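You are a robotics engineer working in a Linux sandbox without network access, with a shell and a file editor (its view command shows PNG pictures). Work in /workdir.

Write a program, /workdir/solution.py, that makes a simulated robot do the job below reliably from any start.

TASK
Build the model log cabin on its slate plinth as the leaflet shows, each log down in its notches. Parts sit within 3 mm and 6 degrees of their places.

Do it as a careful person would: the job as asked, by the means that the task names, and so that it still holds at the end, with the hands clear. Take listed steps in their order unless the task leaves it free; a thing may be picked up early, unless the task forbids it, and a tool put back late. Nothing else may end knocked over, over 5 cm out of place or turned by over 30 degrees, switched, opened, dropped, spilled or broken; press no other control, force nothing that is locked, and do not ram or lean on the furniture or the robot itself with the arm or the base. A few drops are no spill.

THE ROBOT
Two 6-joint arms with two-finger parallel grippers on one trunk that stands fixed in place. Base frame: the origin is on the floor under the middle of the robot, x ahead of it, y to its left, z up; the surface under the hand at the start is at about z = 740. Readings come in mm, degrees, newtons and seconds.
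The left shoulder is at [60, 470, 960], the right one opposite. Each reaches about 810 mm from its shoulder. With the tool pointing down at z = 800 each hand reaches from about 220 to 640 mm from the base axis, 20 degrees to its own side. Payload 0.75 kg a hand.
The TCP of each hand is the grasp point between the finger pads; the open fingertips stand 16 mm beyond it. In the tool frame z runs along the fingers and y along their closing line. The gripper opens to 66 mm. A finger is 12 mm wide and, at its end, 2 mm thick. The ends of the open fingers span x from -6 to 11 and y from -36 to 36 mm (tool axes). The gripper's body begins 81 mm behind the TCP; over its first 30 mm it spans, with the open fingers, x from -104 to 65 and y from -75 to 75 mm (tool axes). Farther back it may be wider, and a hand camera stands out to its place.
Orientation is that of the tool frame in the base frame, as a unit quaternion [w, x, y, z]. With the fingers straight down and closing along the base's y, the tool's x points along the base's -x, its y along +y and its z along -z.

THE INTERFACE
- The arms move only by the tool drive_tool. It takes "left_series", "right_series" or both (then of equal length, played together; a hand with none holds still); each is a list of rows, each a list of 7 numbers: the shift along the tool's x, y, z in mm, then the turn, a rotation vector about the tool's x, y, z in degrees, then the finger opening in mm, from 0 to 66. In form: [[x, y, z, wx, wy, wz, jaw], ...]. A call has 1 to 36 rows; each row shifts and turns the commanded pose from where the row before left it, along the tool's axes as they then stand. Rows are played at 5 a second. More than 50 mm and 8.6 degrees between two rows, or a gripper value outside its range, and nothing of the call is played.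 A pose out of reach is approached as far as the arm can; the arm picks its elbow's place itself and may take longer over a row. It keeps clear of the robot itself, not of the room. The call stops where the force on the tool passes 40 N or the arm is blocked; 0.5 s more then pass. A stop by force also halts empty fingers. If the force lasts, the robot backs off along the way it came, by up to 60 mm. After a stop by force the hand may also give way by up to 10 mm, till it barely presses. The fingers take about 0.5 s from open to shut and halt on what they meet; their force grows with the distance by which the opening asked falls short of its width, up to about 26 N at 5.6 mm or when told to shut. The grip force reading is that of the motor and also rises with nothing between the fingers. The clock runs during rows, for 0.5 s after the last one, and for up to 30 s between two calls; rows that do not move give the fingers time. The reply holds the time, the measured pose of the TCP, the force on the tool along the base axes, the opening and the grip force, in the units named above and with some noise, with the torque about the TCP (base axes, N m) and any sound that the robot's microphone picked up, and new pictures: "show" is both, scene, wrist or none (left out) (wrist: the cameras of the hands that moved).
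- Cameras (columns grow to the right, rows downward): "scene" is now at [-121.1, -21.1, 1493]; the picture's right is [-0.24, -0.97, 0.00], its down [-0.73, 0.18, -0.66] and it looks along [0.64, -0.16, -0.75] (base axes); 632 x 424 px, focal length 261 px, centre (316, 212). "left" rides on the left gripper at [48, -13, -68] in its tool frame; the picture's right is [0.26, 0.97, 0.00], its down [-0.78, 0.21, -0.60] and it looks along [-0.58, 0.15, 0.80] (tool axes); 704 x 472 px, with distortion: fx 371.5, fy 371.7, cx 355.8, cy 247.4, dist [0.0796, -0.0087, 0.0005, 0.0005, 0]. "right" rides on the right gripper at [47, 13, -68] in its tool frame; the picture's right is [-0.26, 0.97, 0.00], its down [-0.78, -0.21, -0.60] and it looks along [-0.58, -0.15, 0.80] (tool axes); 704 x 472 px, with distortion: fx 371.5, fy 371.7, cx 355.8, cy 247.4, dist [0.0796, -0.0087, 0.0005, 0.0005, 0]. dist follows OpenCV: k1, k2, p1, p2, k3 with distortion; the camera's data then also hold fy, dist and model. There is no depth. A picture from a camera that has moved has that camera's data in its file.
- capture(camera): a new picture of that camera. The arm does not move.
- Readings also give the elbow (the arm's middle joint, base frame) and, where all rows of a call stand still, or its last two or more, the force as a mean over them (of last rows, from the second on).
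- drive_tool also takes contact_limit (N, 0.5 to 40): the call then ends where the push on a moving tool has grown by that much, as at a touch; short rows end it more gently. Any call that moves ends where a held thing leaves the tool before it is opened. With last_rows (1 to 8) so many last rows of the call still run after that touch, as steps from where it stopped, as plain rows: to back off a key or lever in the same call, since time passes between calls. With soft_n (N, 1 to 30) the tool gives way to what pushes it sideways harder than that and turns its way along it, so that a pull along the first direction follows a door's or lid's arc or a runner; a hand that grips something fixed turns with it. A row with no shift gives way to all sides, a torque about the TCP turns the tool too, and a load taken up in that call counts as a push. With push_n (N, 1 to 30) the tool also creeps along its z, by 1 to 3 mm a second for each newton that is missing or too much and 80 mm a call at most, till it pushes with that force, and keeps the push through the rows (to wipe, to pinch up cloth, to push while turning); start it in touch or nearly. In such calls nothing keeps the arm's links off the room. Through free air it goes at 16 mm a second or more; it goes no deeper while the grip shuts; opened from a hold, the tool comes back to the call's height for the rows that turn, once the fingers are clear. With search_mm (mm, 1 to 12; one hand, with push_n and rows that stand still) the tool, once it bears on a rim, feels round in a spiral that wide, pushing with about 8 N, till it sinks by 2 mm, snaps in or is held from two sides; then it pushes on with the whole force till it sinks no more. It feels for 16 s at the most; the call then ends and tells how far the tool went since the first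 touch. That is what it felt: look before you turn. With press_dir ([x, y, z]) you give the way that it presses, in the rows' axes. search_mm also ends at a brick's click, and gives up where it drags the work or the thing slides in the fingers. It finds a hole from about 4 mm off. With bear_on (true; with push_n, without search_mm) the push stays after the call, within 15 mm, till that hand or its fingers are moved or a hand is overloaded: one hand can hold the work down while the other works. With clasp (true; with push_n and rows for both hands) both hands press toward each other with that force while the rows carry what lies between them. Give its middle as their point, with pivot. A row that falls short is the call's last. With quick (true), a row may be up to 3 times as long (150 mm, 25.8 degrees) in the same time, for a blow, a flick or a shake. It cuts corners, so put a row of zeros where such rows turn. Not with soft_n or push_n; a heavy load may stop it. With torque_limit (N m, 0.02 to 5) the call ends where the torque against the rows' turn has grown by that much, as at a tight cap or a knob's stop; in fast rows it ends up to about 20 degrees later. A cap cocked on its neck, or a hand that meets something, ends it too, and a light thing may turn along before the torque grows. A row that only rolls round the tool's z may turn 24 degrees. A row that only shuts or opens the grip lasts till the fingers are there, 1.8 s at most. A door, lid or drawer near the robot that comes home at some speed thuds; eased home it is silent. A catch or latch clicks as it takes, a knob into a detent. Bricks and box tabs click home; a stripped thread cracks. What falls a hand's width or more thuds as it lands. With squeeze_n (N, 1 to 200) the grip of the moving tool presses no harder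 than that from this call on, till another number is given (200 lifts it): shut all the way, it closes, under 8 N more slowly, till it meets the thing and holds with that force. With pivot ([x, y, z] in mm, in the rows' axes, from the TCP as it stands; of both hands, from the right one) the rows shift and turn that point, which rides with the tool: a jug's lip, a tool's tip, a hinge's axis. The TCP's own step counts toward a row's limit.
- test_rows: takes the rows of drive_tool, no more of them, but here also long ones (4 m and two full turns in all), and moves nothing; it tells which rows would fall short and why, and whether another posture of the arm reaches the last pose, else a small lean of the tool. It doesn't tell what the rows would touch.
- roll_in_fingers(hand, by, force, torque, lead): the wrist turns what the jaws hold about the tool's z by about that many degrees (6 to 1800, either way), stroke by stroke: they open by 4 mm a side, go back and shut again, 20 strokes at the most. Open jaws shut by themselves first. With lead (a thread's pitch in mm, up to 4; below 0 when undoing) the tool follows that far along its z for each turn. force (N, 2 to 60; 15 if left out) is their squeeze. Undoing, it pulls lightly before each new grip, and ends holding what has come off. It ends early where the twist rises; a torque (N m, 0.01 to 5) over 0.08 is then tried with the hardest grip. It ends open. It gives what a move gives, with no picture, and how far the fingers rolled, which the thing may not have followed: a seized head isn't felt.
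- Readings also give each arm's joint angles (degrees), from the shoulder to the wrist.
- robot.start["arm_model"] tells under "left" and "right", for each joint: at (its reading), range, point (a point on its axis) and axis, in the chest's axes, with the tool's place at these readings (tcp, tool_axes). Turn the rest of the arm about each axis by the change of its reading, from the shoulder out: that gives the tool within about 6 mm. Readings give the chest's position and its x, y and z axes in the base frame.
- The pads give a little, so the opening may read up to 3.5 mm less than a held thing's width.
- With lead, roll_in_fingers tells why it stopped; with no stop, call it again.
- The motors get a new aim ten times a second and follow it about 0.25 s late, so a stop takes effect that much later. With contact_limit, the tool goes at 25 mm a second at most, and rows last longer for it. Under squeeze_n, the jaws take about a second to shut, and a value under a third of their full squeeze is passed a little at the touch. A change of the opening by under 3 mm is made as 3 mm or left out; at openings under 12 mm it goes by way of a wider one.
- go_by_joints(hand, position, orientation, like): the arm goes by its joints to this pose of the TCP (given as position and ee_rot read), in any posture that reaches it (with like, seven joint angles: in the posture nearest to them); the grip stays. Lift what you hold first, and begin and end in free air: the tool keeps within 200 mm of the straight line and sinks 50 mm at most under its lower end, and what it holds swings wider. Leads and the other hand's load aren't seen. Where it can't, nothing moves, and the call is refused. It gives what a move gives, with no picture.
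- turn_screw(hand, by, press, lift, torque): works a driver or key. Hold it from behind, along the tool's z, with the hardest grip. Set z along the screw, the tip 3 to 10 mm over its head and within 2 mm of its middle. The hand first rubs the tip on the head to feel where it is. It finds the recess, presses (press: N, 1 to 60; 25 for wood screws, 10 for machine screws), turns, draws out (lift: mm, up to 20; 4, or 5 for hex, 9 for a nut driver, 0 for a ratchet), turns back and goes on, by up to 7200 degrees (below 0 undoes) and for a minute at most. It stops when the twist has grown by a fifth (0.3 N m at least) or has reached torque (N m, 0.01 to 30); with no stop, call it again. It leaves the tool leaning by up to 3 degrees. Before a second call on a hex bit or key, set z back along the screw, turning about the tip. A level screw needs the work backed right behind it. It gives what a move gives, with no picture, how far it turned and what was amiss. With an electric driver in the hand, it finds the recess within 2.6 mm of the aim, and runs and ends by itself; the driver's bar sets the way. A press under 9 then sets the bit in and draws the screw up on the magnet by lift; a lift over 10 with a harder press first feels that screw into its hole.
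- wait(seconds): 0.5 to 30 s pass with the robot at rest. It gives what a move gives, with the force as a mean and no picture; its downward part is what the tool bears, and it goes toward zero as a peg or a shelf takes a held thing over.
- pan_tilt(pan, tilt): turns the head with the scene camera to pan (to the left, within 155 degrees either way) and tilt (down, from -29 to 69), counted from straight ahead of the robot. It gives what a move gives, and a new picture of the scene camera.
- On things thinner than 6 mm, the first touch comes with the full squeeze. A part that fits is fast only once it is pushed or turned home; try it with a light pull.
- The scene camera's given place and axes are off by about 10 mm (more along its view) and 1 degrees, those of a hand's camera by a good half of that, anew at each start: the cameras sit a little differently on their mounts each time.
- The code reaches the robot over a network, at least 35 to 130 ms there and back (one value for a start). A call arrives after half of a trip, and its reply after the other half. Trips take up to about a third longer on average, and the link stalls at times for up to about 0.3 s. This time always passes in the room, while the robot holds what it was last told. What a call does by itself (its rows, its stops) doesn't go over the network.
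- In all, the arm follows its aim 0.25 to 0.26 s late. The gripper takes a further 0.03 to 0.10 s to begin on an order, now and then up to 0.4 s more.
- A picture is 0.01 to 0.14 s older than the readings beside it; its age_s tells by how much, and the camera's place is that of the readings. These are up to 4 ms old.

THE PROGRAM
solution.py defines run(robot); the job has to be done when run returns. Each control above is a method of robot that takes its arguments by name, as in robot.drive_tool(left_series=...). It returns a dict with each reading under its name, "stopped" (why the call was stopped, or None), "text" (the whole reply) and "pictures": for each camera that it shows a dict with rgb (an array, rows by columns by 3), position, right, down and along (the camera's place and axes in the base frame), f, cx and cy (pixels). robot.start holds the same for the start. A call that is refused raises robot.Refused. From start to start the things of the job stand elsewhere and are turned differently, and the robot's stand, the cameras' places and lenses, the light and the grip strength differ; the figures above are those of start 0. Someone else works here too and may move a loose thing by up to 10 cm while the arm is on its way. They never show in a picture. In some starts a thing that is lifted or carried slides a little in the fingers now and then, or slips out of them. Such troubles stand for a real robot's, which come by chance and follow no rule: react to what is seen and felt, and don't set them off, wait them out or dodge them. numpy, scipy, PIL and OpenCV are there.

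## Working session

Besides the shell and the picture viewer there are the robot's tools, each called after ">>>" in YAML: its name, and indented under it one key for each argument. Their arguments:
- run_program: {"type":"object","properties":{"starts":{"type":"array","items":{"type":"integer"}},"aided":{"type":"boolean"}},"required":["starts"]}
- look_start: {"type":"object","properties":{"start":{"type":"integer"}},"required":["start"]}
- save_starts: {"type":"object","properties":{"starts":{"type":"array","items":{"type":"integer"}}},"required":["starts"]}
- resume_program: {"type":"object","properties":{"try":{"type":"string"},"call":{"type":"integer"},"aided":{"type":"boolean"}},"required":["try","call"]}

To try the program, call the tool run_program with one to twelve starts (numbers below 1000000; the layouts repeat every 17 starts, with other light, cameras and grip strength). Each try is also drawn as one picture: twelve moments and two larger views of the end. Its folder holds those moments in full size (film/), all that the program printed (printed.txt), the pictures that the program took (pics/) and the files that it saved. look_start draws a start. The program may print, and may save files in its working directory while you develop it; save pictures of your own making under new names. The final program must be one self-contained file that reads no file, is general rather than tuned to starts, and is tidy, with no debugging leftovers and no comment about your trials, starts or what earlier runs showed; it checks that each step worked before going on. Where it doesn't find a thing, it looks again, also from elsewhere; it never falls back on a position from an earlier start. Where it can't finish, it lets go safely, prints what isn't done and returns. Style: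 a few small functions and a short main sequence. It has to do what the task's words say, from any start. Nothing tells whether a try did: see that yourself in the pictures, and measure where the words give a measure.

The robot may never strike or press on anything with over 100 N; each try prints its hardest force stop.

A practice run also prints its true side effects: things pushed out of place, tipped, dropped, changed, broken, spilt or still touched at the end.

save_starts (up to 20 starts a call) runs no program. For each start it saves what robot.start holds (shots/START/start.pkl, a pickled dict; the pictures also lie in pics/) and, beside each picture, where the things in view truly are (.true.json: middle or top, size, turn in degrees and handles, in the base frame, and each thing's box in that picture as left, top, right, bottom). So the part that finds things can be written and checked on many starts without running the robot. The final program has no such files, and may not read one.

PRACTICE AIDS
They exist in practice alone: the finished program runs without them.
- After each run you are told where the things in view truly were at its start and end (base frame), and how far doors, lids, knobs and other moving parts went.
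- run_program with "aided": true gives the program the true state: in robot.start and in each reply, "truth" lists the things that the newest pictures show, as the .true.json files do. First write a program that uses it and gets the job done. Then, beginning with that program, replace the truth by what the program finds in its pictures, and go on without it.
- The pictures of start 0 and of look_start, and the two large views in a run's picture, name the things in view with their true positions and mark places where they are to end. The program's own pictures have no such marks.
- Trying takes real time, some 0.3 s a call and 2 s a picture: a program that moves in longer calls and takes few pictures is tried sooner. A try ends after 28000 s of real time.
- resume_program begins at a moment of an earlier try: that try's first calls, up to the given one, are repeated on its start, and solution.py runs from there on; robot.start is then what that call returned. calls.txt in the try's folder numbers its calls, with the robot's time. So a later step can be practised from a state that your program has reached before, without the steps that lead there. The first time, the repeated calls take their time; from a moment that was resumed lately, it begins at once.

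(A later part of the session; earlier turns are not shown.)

>>> run_program:
  starts: [23,29,32,33,27,136,143,156,145]
  aided: true

```text
start 23: the program ran to its end; ended at 5432 s after 3000 calls; force stops 0; side effects: none; picture: runs/032_start23/film.png
truly, at the start (base frame, mm): cabin plinth middle [404.0, -131.0, 757.0], turned 86.0 degrees; short log middle [274.0, -352.0, 759.0], turned -88.0 degrees; long log middle [271.0, 278.0, 759.0], turned -94.0 degrees; short log middle [326.0, -350.0, 759.0], turned -88.0 degrees; long log middle [312.0, 330.0, 759.0], turned 83.0 degrees; short log middle [378.0, -348.0, 759.0], turned -88.0 degrees; long log middle [375.0, 270.0, 759.0], turned -94.0 degrees; short log middle [430.0, -347.0, 759.0], turned -88.0 degrees; long log middle [426.0, 266.0, 759.0], turned -94.0 degrees; short log middle [482.0, -345.0, 759.0], turned -88.0 degrees; long log middle [478.0, 262.0, 759.0], turned -94.0 degrees; short log middle [534.0, -343.0, 759.0], turned -88.0 degrees; long log middle [576.0, 310.0, 757.0], turned -63.0 degrees; gable middle [280.0, -506.0, 772.0], turned -88.0 degrees; gable middle [332.0, -504.0, 772.0], turned -88.0 degrees; long log middle [391.0, 146.0, 759.0], turned -4.0 degrees
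truly, at the end (base frame, mm): cabin plinth middle [404.0, -131.0, 757.0], turned 86.0 degrees; short log middle [386.0, -188.0, 787.0], turned 174.0 degrees; long log middle [432.0, -132.0, 817.0], turned 87.0 degrees; short log middle [387.0, -189.0, 767.0], turned 176.0 degrees; long log middle [351.0, -128.0, 817.0], turned 86.0 degrees; short log middle [396.0, -73.0, 767.0], turned 175.0 degrees; long log middle [432.0, -134.0, 797.0], turned -95.0 degrees; short log middle [396.0, -72.0, 807.0], turned 176.0 degrees; long log middle [352.0, -127.0, 797.0], turned -95.0 degrees; short log middle [387.0, -188.0, 807.0], turned 176.0 degrees; long log middle [352.0, -127.0, 777.0], turned -96.0 degrees; short log middle [398.0, -74.0, 787.0], turned 175.0 degrees; long log middle [478.0, 220.0, 759.0], turned 22.0 degrees; gable middle [357.0, -352.0, 772.0], turned 20.0 degrees; gable middle [394.0, -65.0, 835.0], turned -2.0 degrees; long log middle [431.0, -135.0, 777.0], turned -95.0 degrees
Trouble: the fingers missed the long log
Trouble: the door does not show in the hand
Trouble: the long log does not go in
Trouble: the long log does not go in
Trouble: the long log does not go in
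Trouble: the fingers missed the gable
Trouble: no short log is to be seen
Trouble: no short log is to be seen
Trouble: no short log is to be seen
Not in place: short log, long log, long log, gable, gable, long log, roof, chimney, flagpole

start 29: the program ran to its end; ended at 2083 s after 1528 calls; force stops 0; side effects: none; picture: runs/032_start29/film.png
truly, at the start (base frame, mm): cabin plinth middle [473.0, -310.0, 757.0], turned -95.0 degrees; short log middle [324.0, -535.0, 759.0], turned -91.0 degrees; long log middle [324.0, 88.0, 759.0], turned -92.0 degrees; short log middle [376.0, -536.0, 759.0], turned -91.0 degrees; long log middle [376.0, 86.0, 759.0], turned -92.0 degrees; short log middle [428.0, -536.0, 759.0], turned -91.0 degrees; long log middle [428.0, 84.0, 759.0], turned -92.0 degrees; short log middle [480.0, -537.0, 759.0], turned -91.0 degrees; long log middle [480.0, 82.0, 759.0], turned -92.0 degrees; short log middle [532.0, -538.0, 759.0], turned -91.0 degrees; long log middle [532.0, 79.0, 759.0], turned -92.0 degrees; short log middle [584.0, -538.0, 759.0], turned -91.0 degrees; long log middle [627.0, 75.0, 757.0], turned 56.0 degrees; gable middle [322.0, -689.0, 772.0], turned -91.0 degrees; gable middle [374.0, -690.0, 772.0], turned -91.0 degrees; long log middle [481.0, -38.0, 759.0], turned -174.0 degrees
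truly, at the end (base frame, mm): cabin plinth middle [473.0, -310.0, 757.0], turned -95.0 degrees; short log middle [490.0, -253.0, 806.0], turned -5.0 degrees; long log middle [525.0, -314.0, 777.0], turned -95.0 degrees; short log middle [480.0, -368.0, 767.0], turned -5.0 degrees; long log middle [445.0, -307.0, 777.0], turned -95.0 degrees; short log middle [490.0, -253.0, 767.0], turned -5.0 degrees; long log middle [445.0, -307.0, 797.0], turned -95.0 degrees; short log middle [480.0, -369.0, 787.0], turned -5.0 degrees; long log middle [525.0, -314.0, 816.0], turned -95.0 degrees; short log middle [490.0, -253.0, 787.0], turned -5.0 degrees; long log middle [445.0, -308.0, 816.0], turned -95.0 degrees; short log middle [480.0, -368.0, 806.0], turned -5.0 degrees; long log middle [485.0, -311.0, 851.0], turned -95.0 degrees; gable middle [490.0, -253.0, 839.0], turned 175.0 degrees; long log middle [524.0, -314.0, 797.0], turned -95.0 degrees; toy door middle [426.0, -306.0, 786.0], turned -95.0 degrees
The cabin is built.

start 32: the program ran to its end; ended at 2887 s after 1967 calls; force stops 0; side effects: none; picture: runs/032_start32/film.png
truly, at the start (base frame, mm): cabin plinth middle [382.0, -184.0, 757.0], turned 6.0 degrees; short log middle [280.0, -438.0, 759.0], turned -90.0 degrees; long log middle [272.0, 145.0, 759.0], turned -87.0 degrees; short log middle [332.0, -438.0, 759.0], turned -90.0 degrees; long log middle [324.0, 148.0, 759.0], turned -87.0 degrees; short log middle [384.0, -438.0, 759.0], turned -90.0 degrees; long log middle [376.0, 150.0, 759.0], turned -87.0 degrees; short log middle [436.0, -438.0, 759.0], turned -90.0 degrees; long log middle [427.0, 153.0, 759.0], turned -87.0 degrees; short log middle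 [488.0, -438.0, 759.0], turned -90.0 degrees; long log middle [479.0, 155.0, 759.0], turned -87.0 degrees; short log middle [540.0, -438.0, 759.0], turned -90.0 degrees; long log middle [564.0, 161.0, 758.0], turned 126.0 degrees; gable middle [280.0, -592.0, 772.0], turned -90.0 degrees; gable middle [332.0, -592.0, 772.0], turned -90.0 degrees; long log middle [461.0, 41.0, 759.0], turned -3.0 degrees
truly, at the end (base frame, mm): cabin plinth middle [382.0, -184.0, 757.0], turned 6.0 degrees; short log middle [323.0, -177.0, 806.0], turned -84.0 degrees; long log middle [376.0, -132.0, 777.0], turned -174.0 degrees; long log middle [384.0, -212.0, 777.0], turned -174.0 degrees; long log middle [376.0, -132.0, 797.0], turned -174.0 degrees; short log middle [322.0, -178.0, 767.0], turned -84.0 degrees; long log middle [377.0, -132.0, 816.0], turned 6.0 degrees; long log middle [385.0, -211.0, 816.0], turned 6.0 degrees; short log middle [322.0, -178.0, 787.0], turned -84.0 degrees; long log middle [380.0, -172.0, 851.0], turned 6.0 degrees; gable middle [322.0, -178.0, 839.0], turned 96.0 degrees; long log middle [385.0, -212.0, 797.0], turned 6.0 degrees; toy door middle [387.0, -231.0, 786.0], turned 6.0 degrees; cabin roof middle [380.0, -172.0, 857.0], turned 6.0 degrees; toy chimney middle [432.0, -167.0, 899.0], turned -174.0 degrees; toy flagpole middle [295.0, -264.0, 823.0], turned -71.0 degrees
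Trouble: a flagpole is out of place
Trouble: a flagpole is out of place
The cabin is built.

start 33: the program ran to its end; ended at 2203 s after 1610 calls; force stops 0; side effects: none; picture: runs/032_start33/film.png
truly, at the start (base frame, mm): cabin plinth middle [447.0, -214.0, 757.0], turned -97.0 degrees; short log middle [278.0, -434.0, 759.0], turned -94.0 degrees; long log middle [270.0, 148.0, 759.0], turned -87.0 degrees; short log middle [330.0, -437.0, 759.0], turned -94.0 degrees; long log middle [322.0, 150.0, 759.0], turned -87.0 degrees; short log middle [382.0, -441.0, 759.0], turned -94.0 degrees; long log middle [374.0, 152.0, 759.0], turned -87.0 degrees; short log middle [434.0, -444.0, 759.0], turned -94.0 degrees; long log middle [426.0, 155.0, 759.0], turned -87.0 degrees; short log middle [486.0, -447.0, 759.0], turned -94.0 degrees; long log middle [478.0, 157.0, 759.0], turned -87.0 degrees; short log middle [538.0, -450.0, 759.0], turned -94.0 degrees; long log middle [530.0, 159.0, 759.0], turned -87.0 degrees; gable middle [269.0, -588.0, 772.0], turned -94.0 degrees; gable middle [321.0, -591.0, 772.0], turned -94.0 degrees; long log middle [405.0, 32.0, 759.0], turned 3.0 degrees
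truly, at the end (base frame, mm): cabin plinth middle [447.0, -214.0, 757.0], turned -97.0 degrees; short log middle [466.0, -158.0, 806.0], turned 173.0 degrees; long log middle [420.0, -211.0, 777.0], turned -96.0 degrees; short log middle [452.0, -273.0, 806.0], turned 173.0 degrees; long log middle [499.0, -220.0, 797.0], turned -97.0 degrees; short log middle [453.0, -273.0, 767.0], turned 173.0 degrees; long log middle [420.0, -210.0, 797.0], turned -97.0 degrees; short log middle [466.0, -158.0, 767.0], turned 173.0 degrees; long log middle [499.0, -220.0, 816.0], turned 83.0 degrees; short log middle [453.0, -272.0, 787.0], turned 173.0 degrees; long log middle [420.0, -211.0, 816.0], turned -97.0 degrees; short log middle [466.0, -158.0, 787.0], turned 173.0 degrees; long log middle [459.0, -216.0, 851.0], turned 83.0 degrees; gable middle [466.0, -158.0, 839.0], turned 174.0 degrees; long log middle [499.0, -220.0, 777.0], turned 84.0 degrees; toy door middle [401.0, -209.0, 786.0], turned -98.0 degrees
Trouble: the long log is not where it was
The cabin is built.

start 27: the program ran to its end; ended at 2359 s after 1706 calls; force stops 0; side effects: none; picture: runs/032_start27/film.png
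truly, at the start (base frame, mm): cabin plinth middle [462.0, -229.0, 757.0], turned -92.0 degrees; short log middle [326.0, -445.0, 759.0], turned -91.0 degrees; long log middle [327.0, 143.0, 759.0], turned -89.0 degrees; short log middle [378.0, -446.0, 759.0], turned -91.0 degrees; long log middle [379.0, 144.0, 759.0], turned -89.0 degrees; short log middle [430.0, -447.0, 759.0], turned -91.0 degrees; long log middle [431.0, 145.0, 759.0], turned -89.0 degrees; short log middle [482.0, -448.0, 759.0], turned -91.0 degrees; long log middle [483.0, 145.0, 759.0], turned -89.0 degrees; short log middle [534.0, -450.0, 759.0], turned -91.0 degrees; long log middle [524.0, 175.0, 759.0], turned 90.0 degrees; short log middle [586.0, -451.0, 759.0], turned -91.0 degrees; long log middle [587.0, 146.0, 759.0], turned -89.0 degrees; gable middle [323.0, -599.0, 772.0], turned -91.0 degrees; gable middle [375.0, -600.0, 772.0], turned -91.0 degrees; long log middle [486.0, 10.0, 759.0], turned -173.0 degrees
truly, at the end (base frame, mm): cabin plinth middle [462.0, -229.0, 757.0], turned -92.0 degrees; short log middle [471.0, -287.0, 767.0], turned 178.0 degrees; long log middle [515.0, -231.0, 777.0], turned -92.0 degrees; short log middle [476.0, -172.0, 767.0], turned 178.0 degrees; long log middle [434.0, -228.0, 777.0], turned 87.0 degrees; short log middle [472.0, -288.0, 787.0], turned 178.0 degrees; long log middle [514.0, -231.0, 797.0], turned 88.0 degrees; short log middle [476.0, -172.0, 787.0], turned 178.0 degrees; long log middle [434.0, -229.0, 797.0], turned 88.0 degrees; short log middle [472.0, -288.0, 806.0], turned 178.0 degrees; long log middle [514.0, -232.0, 816.0], turned 88.0 degrees; short log middle [477.0, -172.0, 806.0], turned 178.0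 degrees; long log middle [435.0, -228.0, 816.0], turned 88.0 degrees; gable middle [476.0, -172.0, 839.0], turned -2.0 degrees; long log middle [475.0, -230.0, 851.0], turned -92.0 degrees; toy door middle [415.0, -228.0, 786.0], turned -92.0 degrees
Trouble: the chimney is not where it was
The cabin is built.

start 136: the program ran to its end; ended at 2190 s after 1565 calls; force stops 0; side effects: none; picture: runs/032_start136/film.png
truly, at the start (base frame, mm): cabin plinth middle [436.0, -211.0, 757.0], turned -85.0 degrees; short log middle [278.0, -443.0, 759.0], turned -92.0 degrees; long log middle [269.0, 149.0, 759.0], turned -89.0 degrees; short log middle [330.0, -445.0, 759.0], turned -92.0 degrees; long log middle [323.0, 109.0, 759.0], turned 80.0 degrees; short log middle [382.0, -447.0, 759.0], turned -92.0 degrees; long log middle [373.0, 150.0, 759.0], turned -89.0 degrees; short log middle [433.0, -450.0, 759.0], turned -92.0 degrees; long log middle [425.0, 150.0, 759.0], turned -89.0 degrees; short log middle [485.0, -452.0, 759.0], turned -92.0 degrees; long log middle [477.0, 151.0, 759.0], turned -89.0 degrees; short log middle [537.0, -454.0, 759.0], turned -92.0 degrees; long log middle [529.0, 151.0, 759.0], turned -89.0 degrees; gable middle [271.0, -597.0, 772.0], turned -92.0 degrees; gable middle [323.0, -599.0, 772.0], turned -92.0 degrees; long log middle [475.0, 32.0, 759.0], turned -177.0 degrees
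truly, at the end (base frame, mm): cabin plinth middle [436.0, -211.0, 757.0], turned -85.0 degrees; short log middle [444.0, -153.0, 806.0], turned -174.0 degrees; long log middle [409.0, -214.0, 777.0], turned -84.0 degrees; short log middle [455.0, -268.0, 806.0], turned -174.0 degrees; long log middle [488.0, -206.0, 777.0], turned 96.0 degrees; short log middle [453.0, -268.0, 767.0], turned -174.0 degrees; long log middle [488.0, -206.0, 797.0], turned -84.0 degrees; short log middle [442.0, -153.0, 767.0], turned -175.0 degrees; long log middle [410.0, -216.0, 797.0], turned 96.0 degrees; short log middle [455.0, -269.0, 787.0], turned -174.0 degrees; long log middle [488.0, -207.0, 816.0], turned 96.0 degrees; short log middle [444.0, -153.0, 787.0], turned -174.0 degrees; long log middle [409.0, -214.0, 816.0], turned 95.0 degrees; gable middle [443.0, -153.0, 839.0], turned -175.0 degrees; long log middle [448.0, -211.0, 851.0], turned 95.0 degrees; toy door middle [390.0, -215.0, 786.0], turned -85.0 degrees
The cabin is built.

start 143: the program ran to its end; ended at 2074 s after 1563 calls; force stops 0; side effects: none; picture: runs/032_start143/film.png
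truly, at the start (base frame, mm): cabin plinth middle [371.0, -173.0, 757.0], turned 4.0 degrees; short log middle [230.0, -388.0, 759.0], turned -90.0 degrees; long log middle [225.0, 198.0, 759.0], turned -89.0 degrees; short log middle [282.0, -388.0, 759.0], turned -90.0 degrees; long log middle [275.0, 279.0, 759.0], turned 92.0 degrees; short log middle [334.0, -388.0, 759.0], turned -90.0 degrees; long log middle [329.0, 201.0, 759.0], turned -89.0 degrees; short log middle [386.0, -388.0, 759.0], turned -90.0 degrees; long log middle [381.0, 202.0, 759.0], turned -89.0 degrees; short log middle [438.0, -388.0, 759.0], turned -90.0 degrees; long log middle [433.0, 203.0, 759.0], turned -89.0 degrees; short log middle [490.0, -388.0, 759.0], turned -90.0 degrees; long log middle [557.0, 219.0, 750.0], turned 85.0 degrees; gable middle [230.0, -542.0, 772.0], turned -90.0 degrees; gable middle [282.0, -542.0, 772.0], turned -90.0 degrees; long log middle [418.0, 94.0, 759.0], turned -179.0 degrees
truly, at the end (base frame, mm): cabin plinth middle [371.0, -173.0, 757.0], turned 4.0 degrees; short log middle [312.0, -164.0, 806.0], turned 94.0 degrees; long log middle [368.0, -121.0, 777.0], turned -176.0 degrees; long log middle [367.0, -121.0, 797.0], turned -176.0 degrees; short log middle [313.0, -164.0, 767.0], turned -86.0 degrees; long log middle [373.0, -201.0, 777.0], turned 4.0 degrees; short log middle [428.0, -157.0, 767.0], turned -86.0 degrees; long log middle [373.0, -200.0, 797.0], turned 4.0 degrees; long log middle [367.0, -120.0, 816.0], turned -176.0 degrees; short log middle [312.0, -165.0, 787.0], turned -85.0 degrees; long log middle [371.0, -160.0, 851.0], turned -176.0 degrees; gable middle [312.0, -166.0, 839.0], turned 94.0 degrees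; long log middle [374.0, -200.0, 816.0], turned -176.0 degrees; toy door middle [374.0, -219.0, 786.0], turned 4.0 degrees; cabin roof middle [370.0, -161.0, 857.0], turned 4.0 degrees; toy chimney middle [422.0, -158.0, 899.0], turned -176.0 degrees
The cabin is built.

start 156: the program ran to its end; ended at 2197 s after 1576 calls; force stops 0; side effects: none; picture: runs/032_start156/film.png
truly, at the start (base frame, mm): cabin plinth middle [379.0, -323.0, 757.0], turned -91.0 degrees; short log middle [227.0, -555.0, 759.0], turned -92.0 degrees; long log middle [225.0, 40.0, 759.0], turned -89.0 degrees; short log middle [279.0, -556.0, 759.0], turned -92.0 degrees; long log middle [277.0, 42.0, 759.0], turned -89.0 degrees; short log middle [331.0, -558.0, 759.0], turned -92.0 degrees; long log middle [332.0, 24.0, 759.0], turned 99.0 degrees; short log middle [382.0, -559.0, 759.0], turned -92.0 degrees; long log middle [381.0, 44.0, 759.0], turned -89.0 degrees; short log middle [434.0, -561.0, 759.0], turned -92.0 degrees; long log middle [433.0, 45.0, 759.0], turned -89.0 degrees; short log middle [486.0, -562.0, 759.0], turned -92.0 degrees; long log middle [537.0, 57.0, 750.0], turned 92.0 degrees; gable middle [222.0, -709.0, 772.0], turned -92.0 degrees; gable middle [274.0, -710.0, 772.0], turned -92.0 degrees; long log middle [358.0, -79.0, 759.0], turned 1.0 degrees
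truly, at the end (base frame, mm): cabin plinth middle [379.0, -323.0, 757.0], turned -91.0 degrees; short log middle [393.0, -266.0, 806.0], turned 178.0 degrees; long log middle [351.0, -323.0, 816.0], turned -91.0 degrees; short log middle [390.0, -381.0, 806.0], turned -2.0 degrees; long log middle [431.0, -324.0, 777.0], turned -91.0 degrees; short log middle [393.0, -266.0, 787.0], turned -1.0 degrees; long log middle [351.0, -322.0, 777.0], turned 89.0 degrees; short log middle [391.0, -382.0, 767.0], turned -1.0 degrees; long log middle [352.0, -322.0, 797.0], turned -91.0 degrees; short log middle [392.0, -266.0, 767.0], turned -1.0 degrees; long log middle [431.0, -326.0, 816.0], turned -91.0 degrees; short log middle [389.0, -381.0, 787.0], turned -2.0 degrees; long log middle [391.0, -323.0, 851.0], turned 88.0 degrees; gable middle [393.0, -267.0, 839.0], turned -2.0 degrees; long log middle [431.0, -324.0, 797.0], turned 88.0 degrees; toy door middle [333.0, -322.0, 786.0], turned 89.0 degrees
Trouble: the fingers missed the long log
The cabin is built.

start 145: the program ran to its end; ended at 1990 s after 1533 calls; force stops 0; side effects: none; picture: runs/032_start145/film.png
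truly, at the start (base frame, mm): cabin plinth middle [401.0, -227.0, 757.0], turned -86.0 degrees; short log middle [230.0, -438.0, 759.0], turned -90.0 degrees; long log middle [218.0, 160.0, 759.0], turned -88.0 degrees; short log middle [282.0, -438.0, 759.0], turned -90.0 degrees; long log middle [270.0, 162.0, 759.0], turned -88.0 degrees; short log middle [334.0, -438.0, 759.0], turned -90.0 degrees; long log middle [322.0, 165.0, 759.0], turned -88.0 degrees; short log middle [386.0, -438.0, 759.0], turned -90.0 degrees; long log middle [374.0, 167.0, 759.0], turned -88.0 degrees; short log middle [438.0, -438.0, 759.0], turned -90.0 degrees; long log middle [418.0, 228.0, 759.0], turned -82.0 degrees; short log middle [490.0, -438.0, 759.0], turned -90.0 degrees; long log middle [478.0, 171.0, 759.0], turned -88.0 degrees; gable middle [230.0, -592.0, 772.0], turned -90.0 degrees; gable middle [282.0, -592.0, 772.0], turned -90.0 degrees; long log middle [354.0, 44.0, 759.0], turned 2.0 degrees
truly, at the end (base frame, mm): cabin plinth middle [401.0, -227.0, 757.0], turned -86.0 degrees; short log middle [411.0, -167.0, 806.0], turned 4.0 degrees; long log middle [375.0, -227.0, 797.0], turned -86.0 degrees; short log middle [419.0, -282.0, 806.0], turned -176.0 degrees; long log middle [374.0, -228.0, 777.0], turned -86.0 degrees; short log middle [417.0, -283.0, 767.0], turned -176.0 degrees; long log middle [454.0, -222.0, 797.0], turned -86.0 degrees; short log middle [409.0, -167.0, 767.0], turned -176.0 degrees; long log middle [454.0, -223.0, 816.0], turned 94.0 degrees; short log middle [418.0, -283.0, 787.0], turned -177.0 degrees; long log middle [374.0, -228.0, 816.0], turned 94.0 degrees; short log middle [410.0, -167.0, 787.0], turned -176.0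 degrees; long log middle [413.0, -227.0, 851.0], turned 94.0 degrees; gable middle [409.0, -168.0, 839.0], turned -176.0 degrees; long log middle [453.0, -223.0, 777.0], turned 94.0 degrees; toy door middle [356.0, -230.0, 786.0], turned -86.0 degrees
The cabin is built.
```

```bash
cd /workdir/dev && python score.py 032; grep -vE "^    |^  (explain|ALL|route|watch|cabin|SUNK|STRAI|aim)|^survey" ../runs/032_start23/out.txt | sed -E 's/ +/ /g' | awk '/^STEP 10/{f=1} f' | cut -c1-170 | head -75
```

```text
032_start23 L6 END ['short log', 'long log', 'long log', 'gable', 'gable',  | retries [12, 14, 15, 15, 15, 15, 15, 15] | straightened 12 | passes 3
   MINE 0.8 1.1 1.0 0.7 0.9 0.4 0.6 1.1 4.8 0.4 3.5 3.3 0.8 4.1 3.1 - - - -
   TRUE 0.8 1.3 0.6 2.2 2.8 1.7 0.6 1.1 0.5 0.8 1.0 1.0 - 8.0 3.1 5.5 - - - | yaw<=2 tilt<=77
   7:fingers missed long log call 778 ; 12:door does not show in hand call 1368 ; 15:long log does not go in call 1829 ; 15:long log does not go in call 1941 ; 15:long log does not go in call 2050 ; 10:fingers missed gable call 2240 ; 8:no short log is to be seen call 2491 ; 8:no short log is to be seen call 2742 ; 8:no short log is to be seen call 2994
032_start27 L10 END [] call 1706 | retries [] | straightened 15 | passes 5
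   MINE 1.1 0.6 0.3 0.4 0.5 0.7 0.8 0.3 0.4 0.5 0.6 0.3 1.2 0.4 0.3 0.6 0.3 0.5 0.7
   TRUE 1.4 0.7 0.7 0.4 0.7 0.7 0.6 1.0 0.9 1.1 1.4 1.1 - 1.2 1.2 1.1 - - - | yaw<=1 tilt<=0
   17:chimney is not where it was call 1400
032_start29 L12 END [] call 1528 | retries [] | straightened 15 | passes 2
   MINE 1.0 0.4 1.4 0.6 0.5 0.8 0.9 0.4 0.8 0.1 0.5 0.3 0.7 0.8 1.1 0.8 0.5 0.4 0.5
   TRUE 0.9 0.6 0.7 0.7 0.4 0.6 1.4 0.7 1.1 0.8 0.9 0.8 - 1.0 1.1 0.7 - - - | yaw<=0 tilt<=0
032_start32 L15 END [] call 1967 | retries [16] | straightened 16 | passes 3
   MINE 0.7 0.5 0.4 0.4 0.3 1.0 0.4 0.6 0.7 0.6 0.2 0.7 1.6 1.2 0.9 0.4 2.2 1.7 1.8
   TRUE 0.9 1.1 0.6 1.0 0.6 1.1 0.6 0.5 1.1 1.1 0.8 1.0 - 1.2 1.4 1.0 - - - | yaw<=0 tilt<=0
   18:a flagpole is out of place call 1530 ; 18:a flagpole is out of place call 1690
032_start33 L16 END [] call 1610 | retries [] | straightened 15 | passes 3
   MINE 1.2 0.3 0.6 0.7 1.3 0.2 0.7 0.6 1.1 0.4 0.7 0.6 0.7 0.6 0.5 0.4 0.8 0.9 0.3
   TRUE 0.9 0.5 0.5 0.8 1.4 0.5 0.5 0.9 0.7 0.7 0.8 1.0 - 1.3 1.0 0.8 - - - | yaw<=1 tilt<=0
   6:long log is not where it was call 498
032_start136 L0 END [] call 1565 | retries [] | straightened 15 | passes 4
   MINE 0.8 1.7 0.4 0.9 0.6 0.4 0.4 0.2 0.3 0.7 1.1 0.4 1.0 0.5 0.5 0.3 0.2 0.5 0.4
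   TRUE 0.6 1.5 0.6 1.0 2.2 1.2 0.6 3.1 1.8 1.3 0.9 1.1 - 1.3 1.3 1.3 - - - | yaw<=1 tilt<=0
032_start143 L7 END [] call 1563 | retries [] | straightened 15 | passes 6
   MINE 1.1 0.3 0.3 0.2 0.2 0.6 0.6 0.5 0.3 0.4 0.4 0.6 0.2 0.5 0.5 0.6 0.9 0.6 0.4
   TRUE 0.5 1.1 0.8 0.4 0.8 0.5 0.6 0.9 1.8 1.1 1.0 1.5 - 1.0 1.6 1.3 - - - | yaw<=1 tilt<=0
032_start145 L9 END [] call 1533 | retries [] | straightened 15 | passes 3
   MINE 1.0 1.0 0.7 0.2 0.2 1.0 0.4 0.3 0.5 0.3 0.8 0.3 0.6 0.7 0.3 0.5 0.4 0.6 1.8
   TRUE 1.1 1.3 0.6 1.3 1.3 1.5 1.5 2.7 2.7 2.3 1.0 1.4 - 1.0 1.1 1.1 - - - | yaw<=1 tilt<=0
032_start156 L3 END [] call 1576 | retries [] | straightened 15 | passes 1
   MINE 0.9 1.1 0.9 0.2 0.7 0.6 0.3 0.5 0.3 1.1 0.7 0.4 0.2 0.7 1.1 0.4 0.5 0.3 0.5
   TRUE 1.1 0.9 0.6 0.6 1.3 1.1 0.6 1.0 0.7 1.2 2.2 0.8 - 1.8 2.2 0.7 - - - | yaw<=1 tilt<=0
   7:fingers missed long log call 571
STEP 10 long log call 1145 time 2006.9 cpu 903 01:47:24
plan left long log [316.77 326.79 758.65] cost 6.0 grip 8 jaw 36 [ -7.42 31.7 127.87 -58.42 35.34 -39.06] [-0.06 -0.5 -0.87] cant 0
 sides long log [0.79 0.77 0.61 0.79] [-3.54 -3.56 -3.45 -3.33] [ 1. 0.71 -0. -0.71] 0
 seen 0.79 [ 0.26 -0.16 0. -0. -0. 0.03] call 1149
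 gap 19.1 19.7
 hold 0.70 0.70 [ 0.29 0.1 -0.65 -0.32 -0.16 0.1 ] call 1171
 hold 0.71 0.71 [ 0.1 -0. -0.08 -0.07 0.11 -0.06] call 1187
INSPECT 10 long log 0.72 0.76 [-0.31 0.1 0.36 -0.21 -0.08 0.02] off 0.5 rise 0.5 call 1215
STEP 11 long log call 1216 time 2095.1 cpu 908 01:48:50
plan left long log [275.33 274.63 758.65] cost 12.1 grip 44 jaw 36 [-48.98 30.5 118.5 0.38 30.24 43.02] [-0. -0. -1.] cant 0
 sides long log [0.81 0.8 0.64 0.8 ] [-4.72 -3.96 -3.98 -4.11] [ 1. 0.71 0. -0.71] 0
 seen 0.81 [ 0.74 -0.19 0. -0. 0. -0.08] call 1219
 gap 19.1 19.7
pass cost 15.1 grip 7 [ -39.05 41.97 117.55 -140.65 71.41 -42.24] [42.85 59.59 58.04 87.73 65.99 94.42] [359.71 80.18 900.61]
 hold 0.71 0.71 [ 1. 0.11 -1.04 0.13 0.01 0.31] [ 0.1 1.31 0.23 -0.02 -0.02 0.05 0.03] call 1244
 gap 19.1 19.7
 hold 0.57 0.58 [-1.88 0.03 1.36 0.02 -0.05 0.01] call 1269
 hold 0.73 0.73 [ 0.1 -0.12 0.42 -0.1 -0.41 -0.36] call 1289
INSPECT 10 long log 0.72 0.79 [-0.11 0.17 0.48 -0.26 -0.15 -0.08] off 0.5 rise 0.7 call 1311
INSPECT 11 long log 0.74 0.79 [-0.46 0.36 0.18 0.29 0.03 0.01] off 0.6 rise 0.3 call 1311
STEP 12 door call 1312 time 2218.3 cpu 913 01:50:59
plan right door [362.26 91.47 749.3 ] cost 12.1 grip 9 jaw 49 [ 59.58 68.18 37.73 9.45 56.51 150.86] [ 0.02 0.34 -0.94] cant 0
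 seen 0.75 [ 0.23 -0.69 0. 0. -0. -0.2 ] call 1316
 gap 32.9 33.4
 hold 0.47 0.53 [-0.36 0.09 -1.53 0.47 -2.05 0.25] call 1346
 hold 0.25 0.25 [-1.79 -0.01 0.29 -0.08 -1.07 -0.05] call 1368
TROUBLE the door does not show in the hand call 1368 
STEP 12 door call 1383 time 2296.8 cpu 917 01:52:42
 hold 0.69 0.69 [-1.06 -0.08 1.42 -0.78 -0.08 0.03] call 1387
 hold 0.64 0.64 [-0.69 0.01 -0.02 -0.42 -0.64 0.05] call 1451
 hold 0.67 0.67 [ 5.79 0.15 0.86 -0.02 6.9 0.29] call 1458
 hold 0.70 0.70 [-0.79 0.09 0.26 -0.15 -0.78 0.08] call 1527
INSPECT 12 door 0.71 0.79 [-0.47 -0.8 -0.1 -0.21 0.11 -0.42] off 0.8 rise -0.1 call 1542
STEP 13 gable call 1543 time 2452.1 cpu 923 01:57:32
plan right gable [ 336.37 -508.78 749.3 ] cost 0.9 grip 5 jaw 35 [ -7.32 24.4 126.32 -0.98 29.17 82.36] [ 0. -0. -1.] cant 0
 seen 0.74 [-0.41 -0.41 -0. -0. 0. 0.01] call 1547
 gap 17.9 19.3
 hold 0.71 0.71 [ 0.47 -0.08 -0.54 0.01 -0.58 -0.74] call 1571
 hold 0.70 0.70 [-0.36 -0. 0.16 -0.11 -0.76 -0.36] call 1580
INSPECT 13 gable 0.72 0.80 [-0.1 0.15 0.64 -0.15 -0.09 -0.25] off 0.7 rise 0.8 call 1601
STEP 14 gable call 1602 time 2535.8 cpu 927 01:59:02
plan right gable [ 283.9 -510.78 749.3 ] cost 1.0 grip 4 jaw 35 [ -9.62 18.56 137.01 -0.96 24.32 79.98] [ 0. -0. -1.] cant 0
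 seen 0.66 [-0.04 -0.12 -0. -0. 0. -0.05] call 1606
 gap 18.2 19.3
 hold 0.72 0.72 [-0.35 0.01 0.35 -0.54 -0.9 -0.52] call 1629
 hold 0.66 0.66 [ 0.13 -0.03 -0.59 0.17 -1.74 -0.24] call 1639
 hold 0.69 0.69 [-0.08 0.07 -0.18 0.07 -0.09 -0.16] call 1644
 hold 0.66 0.66 [-0.02 -0.03 -0.03 0.04 -0.2 -0.02] call 1663
INSPECT 13 gable 0.64 0.75 [-0.01 -0.17 0.53 -0.12 0.22 0.18] off 0.5 rise 0.7 call 1684
INSPECT 14 gable 0.68 0.75 [ 0.68 -0.86 0.47 -0.53 0. 0.14] off 1.1 rise 1.0 call 1684
STEP 15 long log call 1685 time 2630.7 cpu 932 02:00:50
plan left long log [581.75 306.51 756.61] cost 12.8 grip 49 jaw 36 [ -5.79 52.81 77.31 -33.46 43.61 76.99] [ 0.14 -0.4 -0.91] cant 7
 sides long log [0.71 0.7 0.66 0.7 ] [-4.88 -4.04 -3.82 -3.97] [ 0.99 0.74 0.09 -0.64] 0
 seen 0.71 [ 1.8 -0.1 -2.25 0.85 -4.29 -1.51] call 1689
 gap 19.3 19.7
 hold 0.60 0.60 [-0.23 0.02 -3.69 0.76 1.09 -0.14] call 1715
 hold 0.58 0.58 [-0.29 0.01 -0.99 0.64 -1.47 -0.05] call 1736
 hold 0.65 0.65 [-0.18 0.07 0.94 0.33 0.54 -0.23] call 1746
 hold 0.63 0.63 [ 0.68 -0.02 -0.34 -0.23 0.69 -0.13] call 1779
 hold 0.63 0.64 [-0.08 0.08 0.76 0.08 0.62 -0.24] call 1790
 hold 0.63 0.63 [ 0.16 -0.02 -0.41 -0.03 0.01 0.1 ] call 1817
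TROUBLE the long log does not go in call 1829 
STEP 15 long log call 1835 time 2768.2 cpu 939 02:04:08
 hold 0.59 0.60 [-0.06 0.05 0.64 -0.08 0.32 0.02] call 1839
 hold 0.72 0.72 [ 0.09 -0.04 -0.14 -0.09 0.26 0.14] call 1858
 hold 0.62 0.62 [ 0.05 0.12 0.6 -0.14 0.47 -0.04] call 1871
 hold 0.74 0.74 [ 0.12 -0.04 -0.34 -0.13 -0.02 0.1 ] call 1897
 hold 0.57 0.58 [-0.08 0.09 0.46 -0.03 0.1 -0.07] call 1908
 hold 0.73 0.73 [-0.14 -0.05 -0.21 -0.16 0.15 0.12] call 1930
TROUBLE the long log does not go in call 1941 
STEP 15 long log call 1947 time 2869.5 cpu 946 02:07:05
 hold 0.57 0.59 [ 0.39 0.07 0.32 0.06 0.17 -0.09] call 1951
 hold 0.73 0.73 [ 0.01 -0.06 -0.38 -0.17 0.34 0.06] call 1969
 hold 0.60 0.61 [-0.02 0.06 0.65 0.11 -0.01 -0. ] call 1979
 hold 0.72 0.72 [-0.23 -0.04 -0.32 -0.14 -0.07 0.1 ] call 2002
```

```bash
cd /workdir/runs && for s in 136 145; do grep "ALL" 032_start$s/out.txt | sed -n '7,14p;$p' | cut -c1-120; echo; done; for s in 27 29 32 33 143 156; do grep "ALL" 032_start$s/out.txt | tail -1| cut -c1-120; done; sed -E 's/ +/ /g' 032_start136/out.txt | awk '/^STEP 8/{f=1} /^STEP 10/{f=0} f' | grep -vE "slack|sides|seen" | awk '/watch/{g=1} /^STEP/{g=0} g||/^plan/' | cut -c1-175
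```

```text
  ALL 0.5 0.6 0.5 0.7 0.6 0.7 0.4 tilt [-0.04 -0.07] z 739.9
  ALL 0.3 0.5 0.5 0.9 0.5 0.5 0.4 0.2 tilt [-0.07 -0.06] z 739.9
  ALL 0.4 0.6 0.4 0.7 0.6 0.6 0.3 0.4 0.4 tilt [-0.08 -0.07] z 740.0
  ALL 0.4 0.6 0.3 0.8 0.5 0.5 0.3 0.2 0.3 0.7 tilt [-0.08 -0.07] z 740.1
  ALL 0.4 0.5 0.5 0.9 0.6 0.5 0.3 0.3 0.3 0.8 0.4 tilt [-0.08 -0.09] z 740.1
  ALL 0.4 0.4 0.4 0.9 0.5 0.5 0.3 0.1 0.2 0.4 1.1 0.4 tilt [-0.09 -0.08] z 740.1
  ALL 0.3 0.3 0.4 0.8 1.4 1.0 0.7 2.7 1.8 1.3 1.3 3.0 0.7 tilt [-0.09 -0.12] z 739.9
  ALL 0.5 0.7 0.2 0.7 1.5 1.1 0.5 2.7 1.6 1.7 0.4 2.0 0.7 0.5 tilt [-0.07 -0.11] z 740.0
  ALL 0.2 0.2 0.3 0.7 1.4 1.2 0.5 2.7 1.2 1.0 0.9 1.0 1.0 0.5 0.7 0.4 0.4 0.4 0.5 tilt [-0.06 -0.13] z 739.9

  ALL 0.7 0.8 0.6 0.3 0.2 0.6 0.3 tilt [-0.06 -0.02] z 739.8
  ALL 0.7 0.8 0.4 0.3 0.2 0.5 0.4 0.3 tilt [-0.09 -0.01] z 739.9
  ALL 0.8 0.6 0.4 0.3 0.3 0.4 0.6 0.5 0.6 tilt [-0.1  -0.02] z 740.0
  ALL 0.8 0.8 0.5 0.3 0.4 0.5 0.6 0.8 0.5 0.3 tilt [-0.1  -0.01] z 740.0
  ALL 0.7 0.6 0.4 0.3 0.5 0.4 0.8 0.7 0.6 0.1 0.2 tilt [-0.09 -0.01] z 740.0
  ALL 0.7 0.8 0.5 0.4 0.6 0.4 0.6 0.9 0.8 0.2 0.8 0.3 tilt [-0.09 -0.  ] z 740.0
  ALL 0.9 1.0 0.4 0.4 0.9 1.0 1.3 2.2 1.7 1.3 1.7 2.2 0.3 tilt [-0.1  -0.03] z 739.8
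  ALL 0.9 0.6 0.4 0.4 0.8 1.1 1.1 2.2 1.8 1.7 0.7 2.1 0.3 0.7 tilt [-0.08 -0.03] z 739.8
  ALL 0.7 1.1 0.5 0.7 0.9 1.0 1.4 2.1 1.7 1.5 0.4 1.5 0.6 0.7 0.5 0.6 0.2 0.6 2.1 tilt [-0.06 -0.  ] z 739.8

  ALL 0.7 0.2 0.2 0.2 0.4 0.3 0.8 0.2 0.4 0.2 0.3 0.9 1.2 0.3 0.1 0.6 0.2 0.4 0.8 tilt [-0. -0.] z 740.0
  ALL 0.6 0.7 0.4 0.4 0.5 0.7 1.0 0.6 0.8 0.5 0.6 0.8 0.7 0.6 0.3 0.8 0.9 0.4 0.1 tilt [ 0.08 -0.05] z 739.9
  ALL 0.6 0.8 1.0 0.8 1.0 1.0 0.6 1.2 1.0 1.1 1.1 1.5 1.6 1.3 1.2 0.9 2.8 1.7 2.2 tilt [0.29 0.34] z 740.1
  ALL 0.9 0.3 0.6 0.6 1.6 0.6 0.6 1.3 0.6 0.3 0.3 1.2 0.7 0.5 0.4 0.3 1.1 1.1 0.7 tilt [ 0.03 -0.04] z 740.0
  ALL 0.7 0.8 0.2 0.2 0.8 0.2 0.4 1.1 1.3 1.0 0.3 0.9 0.2 0.4 0.8 0.5 1.6 0.6 0.5 tilt [ 0.1  -0.03] z 739.9
  ALL 1.1 0.7 0.9 0.5 0.9 0.5 0.7 0.5 0.7 0.6 0.8 1.0 0.2 0.7 0.8 0.5 0.4 0.3 0.3 tilt [ 0.11 -0.11] z 739.8
plan right short log [ 335.81 -435.67 758.65] cost 1.2 grip 4 jaw 36 [ 6.45 25.44 128.36 -0.67 23.9 -81.47] [ 0. 0. -1.] cant 0
 watch [-50.85 55.3 47.17 -31.46 51.96 23.92] [ 60.67 260.77 -99.2 ]
 cabin 0.83 [ 0.45 0.12 0.36 0.04 -0.07 -0.05] [ 0.04 -1.44 0.84 0.3 -0.04 -0.04]
 hold 0.73 0.73 [-0.46 0.01 0.36 0.12 0.01 0.29] call 717
 aim: vs nominal [-0.86 0.01 0.02 0.12 -0.27 0.29] seat [0. 0. 0. 0. 0. 0.] part [ 1.69 -1.73 42.84 -0.17 0.01 0.14] rise 43.0
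 creep 9.5 -> 16.0 owed 0.0 [ 2.94 2.4 0. 0.28 -0.84 -0.01]
 creep 5.6 -> 11.4 owed 0.0 [-0.7 1.65 0. 0.25 -0.03 0.12]
 creep 4.0 -> 8.5 owed 0.0 [-1.88 -0.14 0. 0.01 0.42 0.13]
 creep 3.0 -> 6.5 owed 0.0 [-1.98 -0.56 0. -0.11 0.41 0.13]
 creep 3.0 -> 3.0 owed 0.0 [-1.18 -0.43 0. -0.1 0.42 0.13]
 creep 3.0 -> 0.2 owed 0.0 [-0.48 -0.01 0. -0.1 0.42 0.14]
 sink 1.4 -> 9.0 owed 0.0 caught 0 [ 0.79 -0.44 0. -0.2 0.07 0.02] [0. 0.] [-1.3, -1.1, 1.2]
 sink 1.4 -> 8.1 owed 0.0 caught 0 [ 0.91 -0.31 0. -0.08 -0.04 0.02] [0. 0.] [-1.3, -0.7, 0.7]
 sink 1.4 -> 6.4 owed 0.0 caught 0 [ 0.61 -0.4 0. -0.08 -0.04 0.02] [0. 0.] [-0.5, -1.1, 2.0]
 sink 1.4 -> 4.8 owed 0.0 caught 0 [-0.43 0.05 0. 0.02 0.2 -0.2 ] [0. 0.] [-0.2, -1.3, 1.7]
 sink 1.4 -> 4.4 owed 1.0 caught 0 [-0.63 -0.05 0. 0.02 0.2 -0.2 ] [0. 0.] [-0.1, -0.7, 1.4]
 sink 1.4 -> 3.2 owed 0.0 caught 0 [-0.86 -0.33 0. 0.02 0.31 -0.2 ] [0. 0.] [0.9, 0.2, 1.2]
 sink 1.4 -> 1.7 owed 0.0 caught 0 [-0.76 -0.42 0. 0.02 0.31 -0.2 ] [0. 0.] [2.0, 0.3, 1.0]
 SUNK 1.7 caught 0 [-0.76 -0.42 0. 0.02 0.31 -0.2 ]
 cabin 0.83 [ 0.27 -0.28 -0.12 -0.03 -0.01 -0.1 ] [ 0.22 -1.45 1.16 0.29 -0.04 -0.05]
 hold 0.76 0.76 [-0.04 0.04 -0.39 0.03 0.36 -0.06] call 734
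 aim: vs nominal [-0.9 0.05 -0.36 0.15 0.1 0.23] seat [0. 0. 0. 0. 0. 0.] part [ 0.14 0.47 1.62 -0.12 -0.15 0.21] rise 1.8
 creep 0.8 -> 0.1 owed 0.1 [-0.58 0.2 0. 0.16 -0.11 -0.21]
 creep 0.1 -> 0.1 owed 0.2 [-0.58 0.2 0. 0.16 -0.11 -0.21]
 creep 0.1 -> -0.3 owed 0.0 [-0.28 0.3 0. 0.17 -0.11 -0.09]
 STRAIGHTENED [ 0.32 0.25 0.52 -0.12 -0.15 0.09]
 creep 3.1 -> 6.9 owed 0.0 [0.11 1.41 0. 0.23 0.01 0.23]
 creep 3.0 -> 3.7 owed 0.0 [ 0.54 -0.12 -0. -0.24 -0.02 0.11]
 creep 3.0 -> 1.9 owed 0.0 [ 1.27 0.06 -0.01 -0.24 -0.13 0.1 ]
 creep 1.9 -> -0.2 owed 0.0 [ 1.9 0.47 -0.01 -0.12 -0.24 -0.02]
 creep 24.7 -> 15.0 owed 0.0 [ 0.71 -0.44 -0.01 -0.14 -0.25 -0.05]
 creep 15.0 -> 0.0 owed 0.0 [-0.3 -0.42 0. 0.09 -0.36 -0.07]
INSPECT 8 short log 0.78 0.75 [ 0.26 0.26 0.08 -0.28 -0.28 0.16] off 0.4 rise 0.4 call 754
 ALL 0.4 0.6 0.4 0.7 0.6 0.6 0.3 0.4 0.4 tilt [-0.08 -0.07] z 740.0
plan right short log [ 283.38 -433.72 758.65] cost 1.7 grip 4 jaw 36 [ 8.57 20.13 139. -0.66 18.57 -79.24] [ 0. 0. -1.] cant 0
 watch [-40.66 39.8 72.44 -40.93 49.85 72.35] [ 14.21 261.83 -111.95]
 cabin 0.79 [ 0.35 0.18 0.12 0.06 -0.12 0.05] [ 0.14 -1.35 1.7 0.32 -0.04 -0.15]
 hold 0.72 0.73 [-0.54 0.01 -0.07 0.07 0.21 0.38] call 782
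 aim: vs nominal [-0.42 0.01 -0.23 0.06 0.51 0.38] seat [ 0. 0. 0. -0. 0. 0.02] part [ 1.83 -4.21 37.24 -0.83 -0.25 0.09] rise 38.2
 creep 6.9 -> 10.4 owed 0.0 [ 4.88 3.32 0. 0.58 -1.02 -0.05]
 creep 3.6 -> 6.3 owed 0.0 [ 1.44 1.83 0. 0.32 -0.22 -0.16]
 creep 3.0 -> 3.4 owed 0.0 [ 0.3 1.14 0. 0.19 0. -0.15]
 creep 3.0 -> 1.1 owed 0.0 [-1.38 -0.51 0. -0.17 0.45 0.2 ]
 creep 1.1 -> 0.4 owed 0.4 [-1.58 -0.83 0. -0.29 0.44 0.19]
 creep 0.4 -> -0.4 owed 0.0 [-1.08 -0.72 0. -0.28 0.44 0.2 ]
 sink 1.4 -> 9.8 owed 0.0 caught 0 [-0.58 -0.31 0. -0.28 0.44 0.2 ] [0. 0.] [1.3, 1.4, 1.8]
 sink 1.4 -> 7.2 owed 0.0 caught 0 [ 1.74 0.85 0. 0.1 -0.23 0.08] [0. 0.] [-5.1, -4.7, 1.1]
 sink 1.4 -> 6.2 owed 0.0 caught 0 [ 0.28 -0.2 0. -0.27 0.09 -0.15] [0. 0.] [0.5, 0.0, 1.7]
 sink 1.4 -> 6.1 owed 1.3 caught 0 [ 0.28 -0.39 0. -0.27 0.09 -0.15] [0. 0.] [-1.1, -1.5, 1.5]
 sink 1.4 -> 4.9 owed 0.0 caught 0 [-0.04 -0.8 0. -0.39 0.2 -0.14] [0. 0.] [-0.9, -0.1, 2.0]
 sink 1.4 -> 3.1 owed 0.0 caught 0 [-0.02 -0.87 0. -0.27 0.09 -0.14] [0. 0.] [-2.5, -1.0, 2.1]
 sink 1.4 -> 3.0 owed 1.2 caught 0 [-0.76 -1.51 0. -0.51 0.31 -0.14] [0. 0.] [1.0, -0.2, 2.1]
 sink 1.4 -> 1.4 owed 0.0 caught 0 [-0.44 -1.05 0. -0.27 0.21 -0.14] [0. 0.] [-0.6, 0.2, 1.9]
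 SUNK 1.4 caught 0 [-0.44 -1.05 0. -0.27 0.21 -0.14]
 cabin 0.80 [ 0.09 -0.12 0.17 0. -0.04 0.09] [ 0.34 -0.91 1.24 0.16 -0.05 -0.13]
 hold 0.73 0.73 [-0.1 0.01 0.06 0.03 0.02 0.02] call 800
 aim: vs nominal [-0.52 0.02 -0.17 0.09 0.53 0.4 ] seat [0. 0. 0. 0. 0. 0.] part [-0.68 0.17 1.33 0.13 0.18 0.18] rise 1.5
 creep 0.5 -> 0.2 owed 0.2 [-0.42 -0.59 0. -0.19 0.23 0.05]
 creep 0.2 -> 0.2 owed 0.4 [-0.42 -0.59 0. -0.19 0.23 0.05]
 creep 0.2 -> 0.2 owed 0.6 [-0.52 -0.59 0. -0.19 0.23 0.05]
 creep 0.2 -> -0.3 owed 0.3 [-0.42 -0.29 0. -0.19 0.23 0.06]
 STRAIGHTENED [-0.25 0.44 0.51 0.24 0.17 -0.06]
 creep 3.3 -> 7.4 owed 0.0 [ 0.6 0.5 0.01 0.12 -0.11 0.11]
 creep 3.0 -> 4.6 owed 0.0 [ 1.2 1.1 0.01 0.24 -0.22 0.11]
 creep 3.0 -> 1.7 owed 0.0 [ 0.25 0.28 0. 0.24 -0.1 0.11]
 creep 1.7 -> 0.1 owed 0.0 [ 0.24 0.27 0. 0.23 -0.1 0.1 ]
 creep 24.7 -> 14.6 owed 0.0 [-0.94 -0.41 -0.01 0.22 -0.12 0.07]
 creep 14.6 -> 0.1 owed 0.0 [-0.85 -0.61 -0.01 0.21 -0.12 0.17]
INSPECT 8 short log 0.80 0.74 [ 0.26 0.21 -0.04 0.02 0.03 0.36] off 0.3 rise -0.0 call 821
INSPECT 9 short log 0.80 0.74 [-0.31 0.57 0.31 -0.07 -0.03 -0.13] off 0.7 rise 0.4 call 821
 ALL 0.4 0.6 0.3 0.8 0.5 0.5 0.3 0.2 0.3 0.7 tilt [-0.08 -0.07] z 740.1
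```

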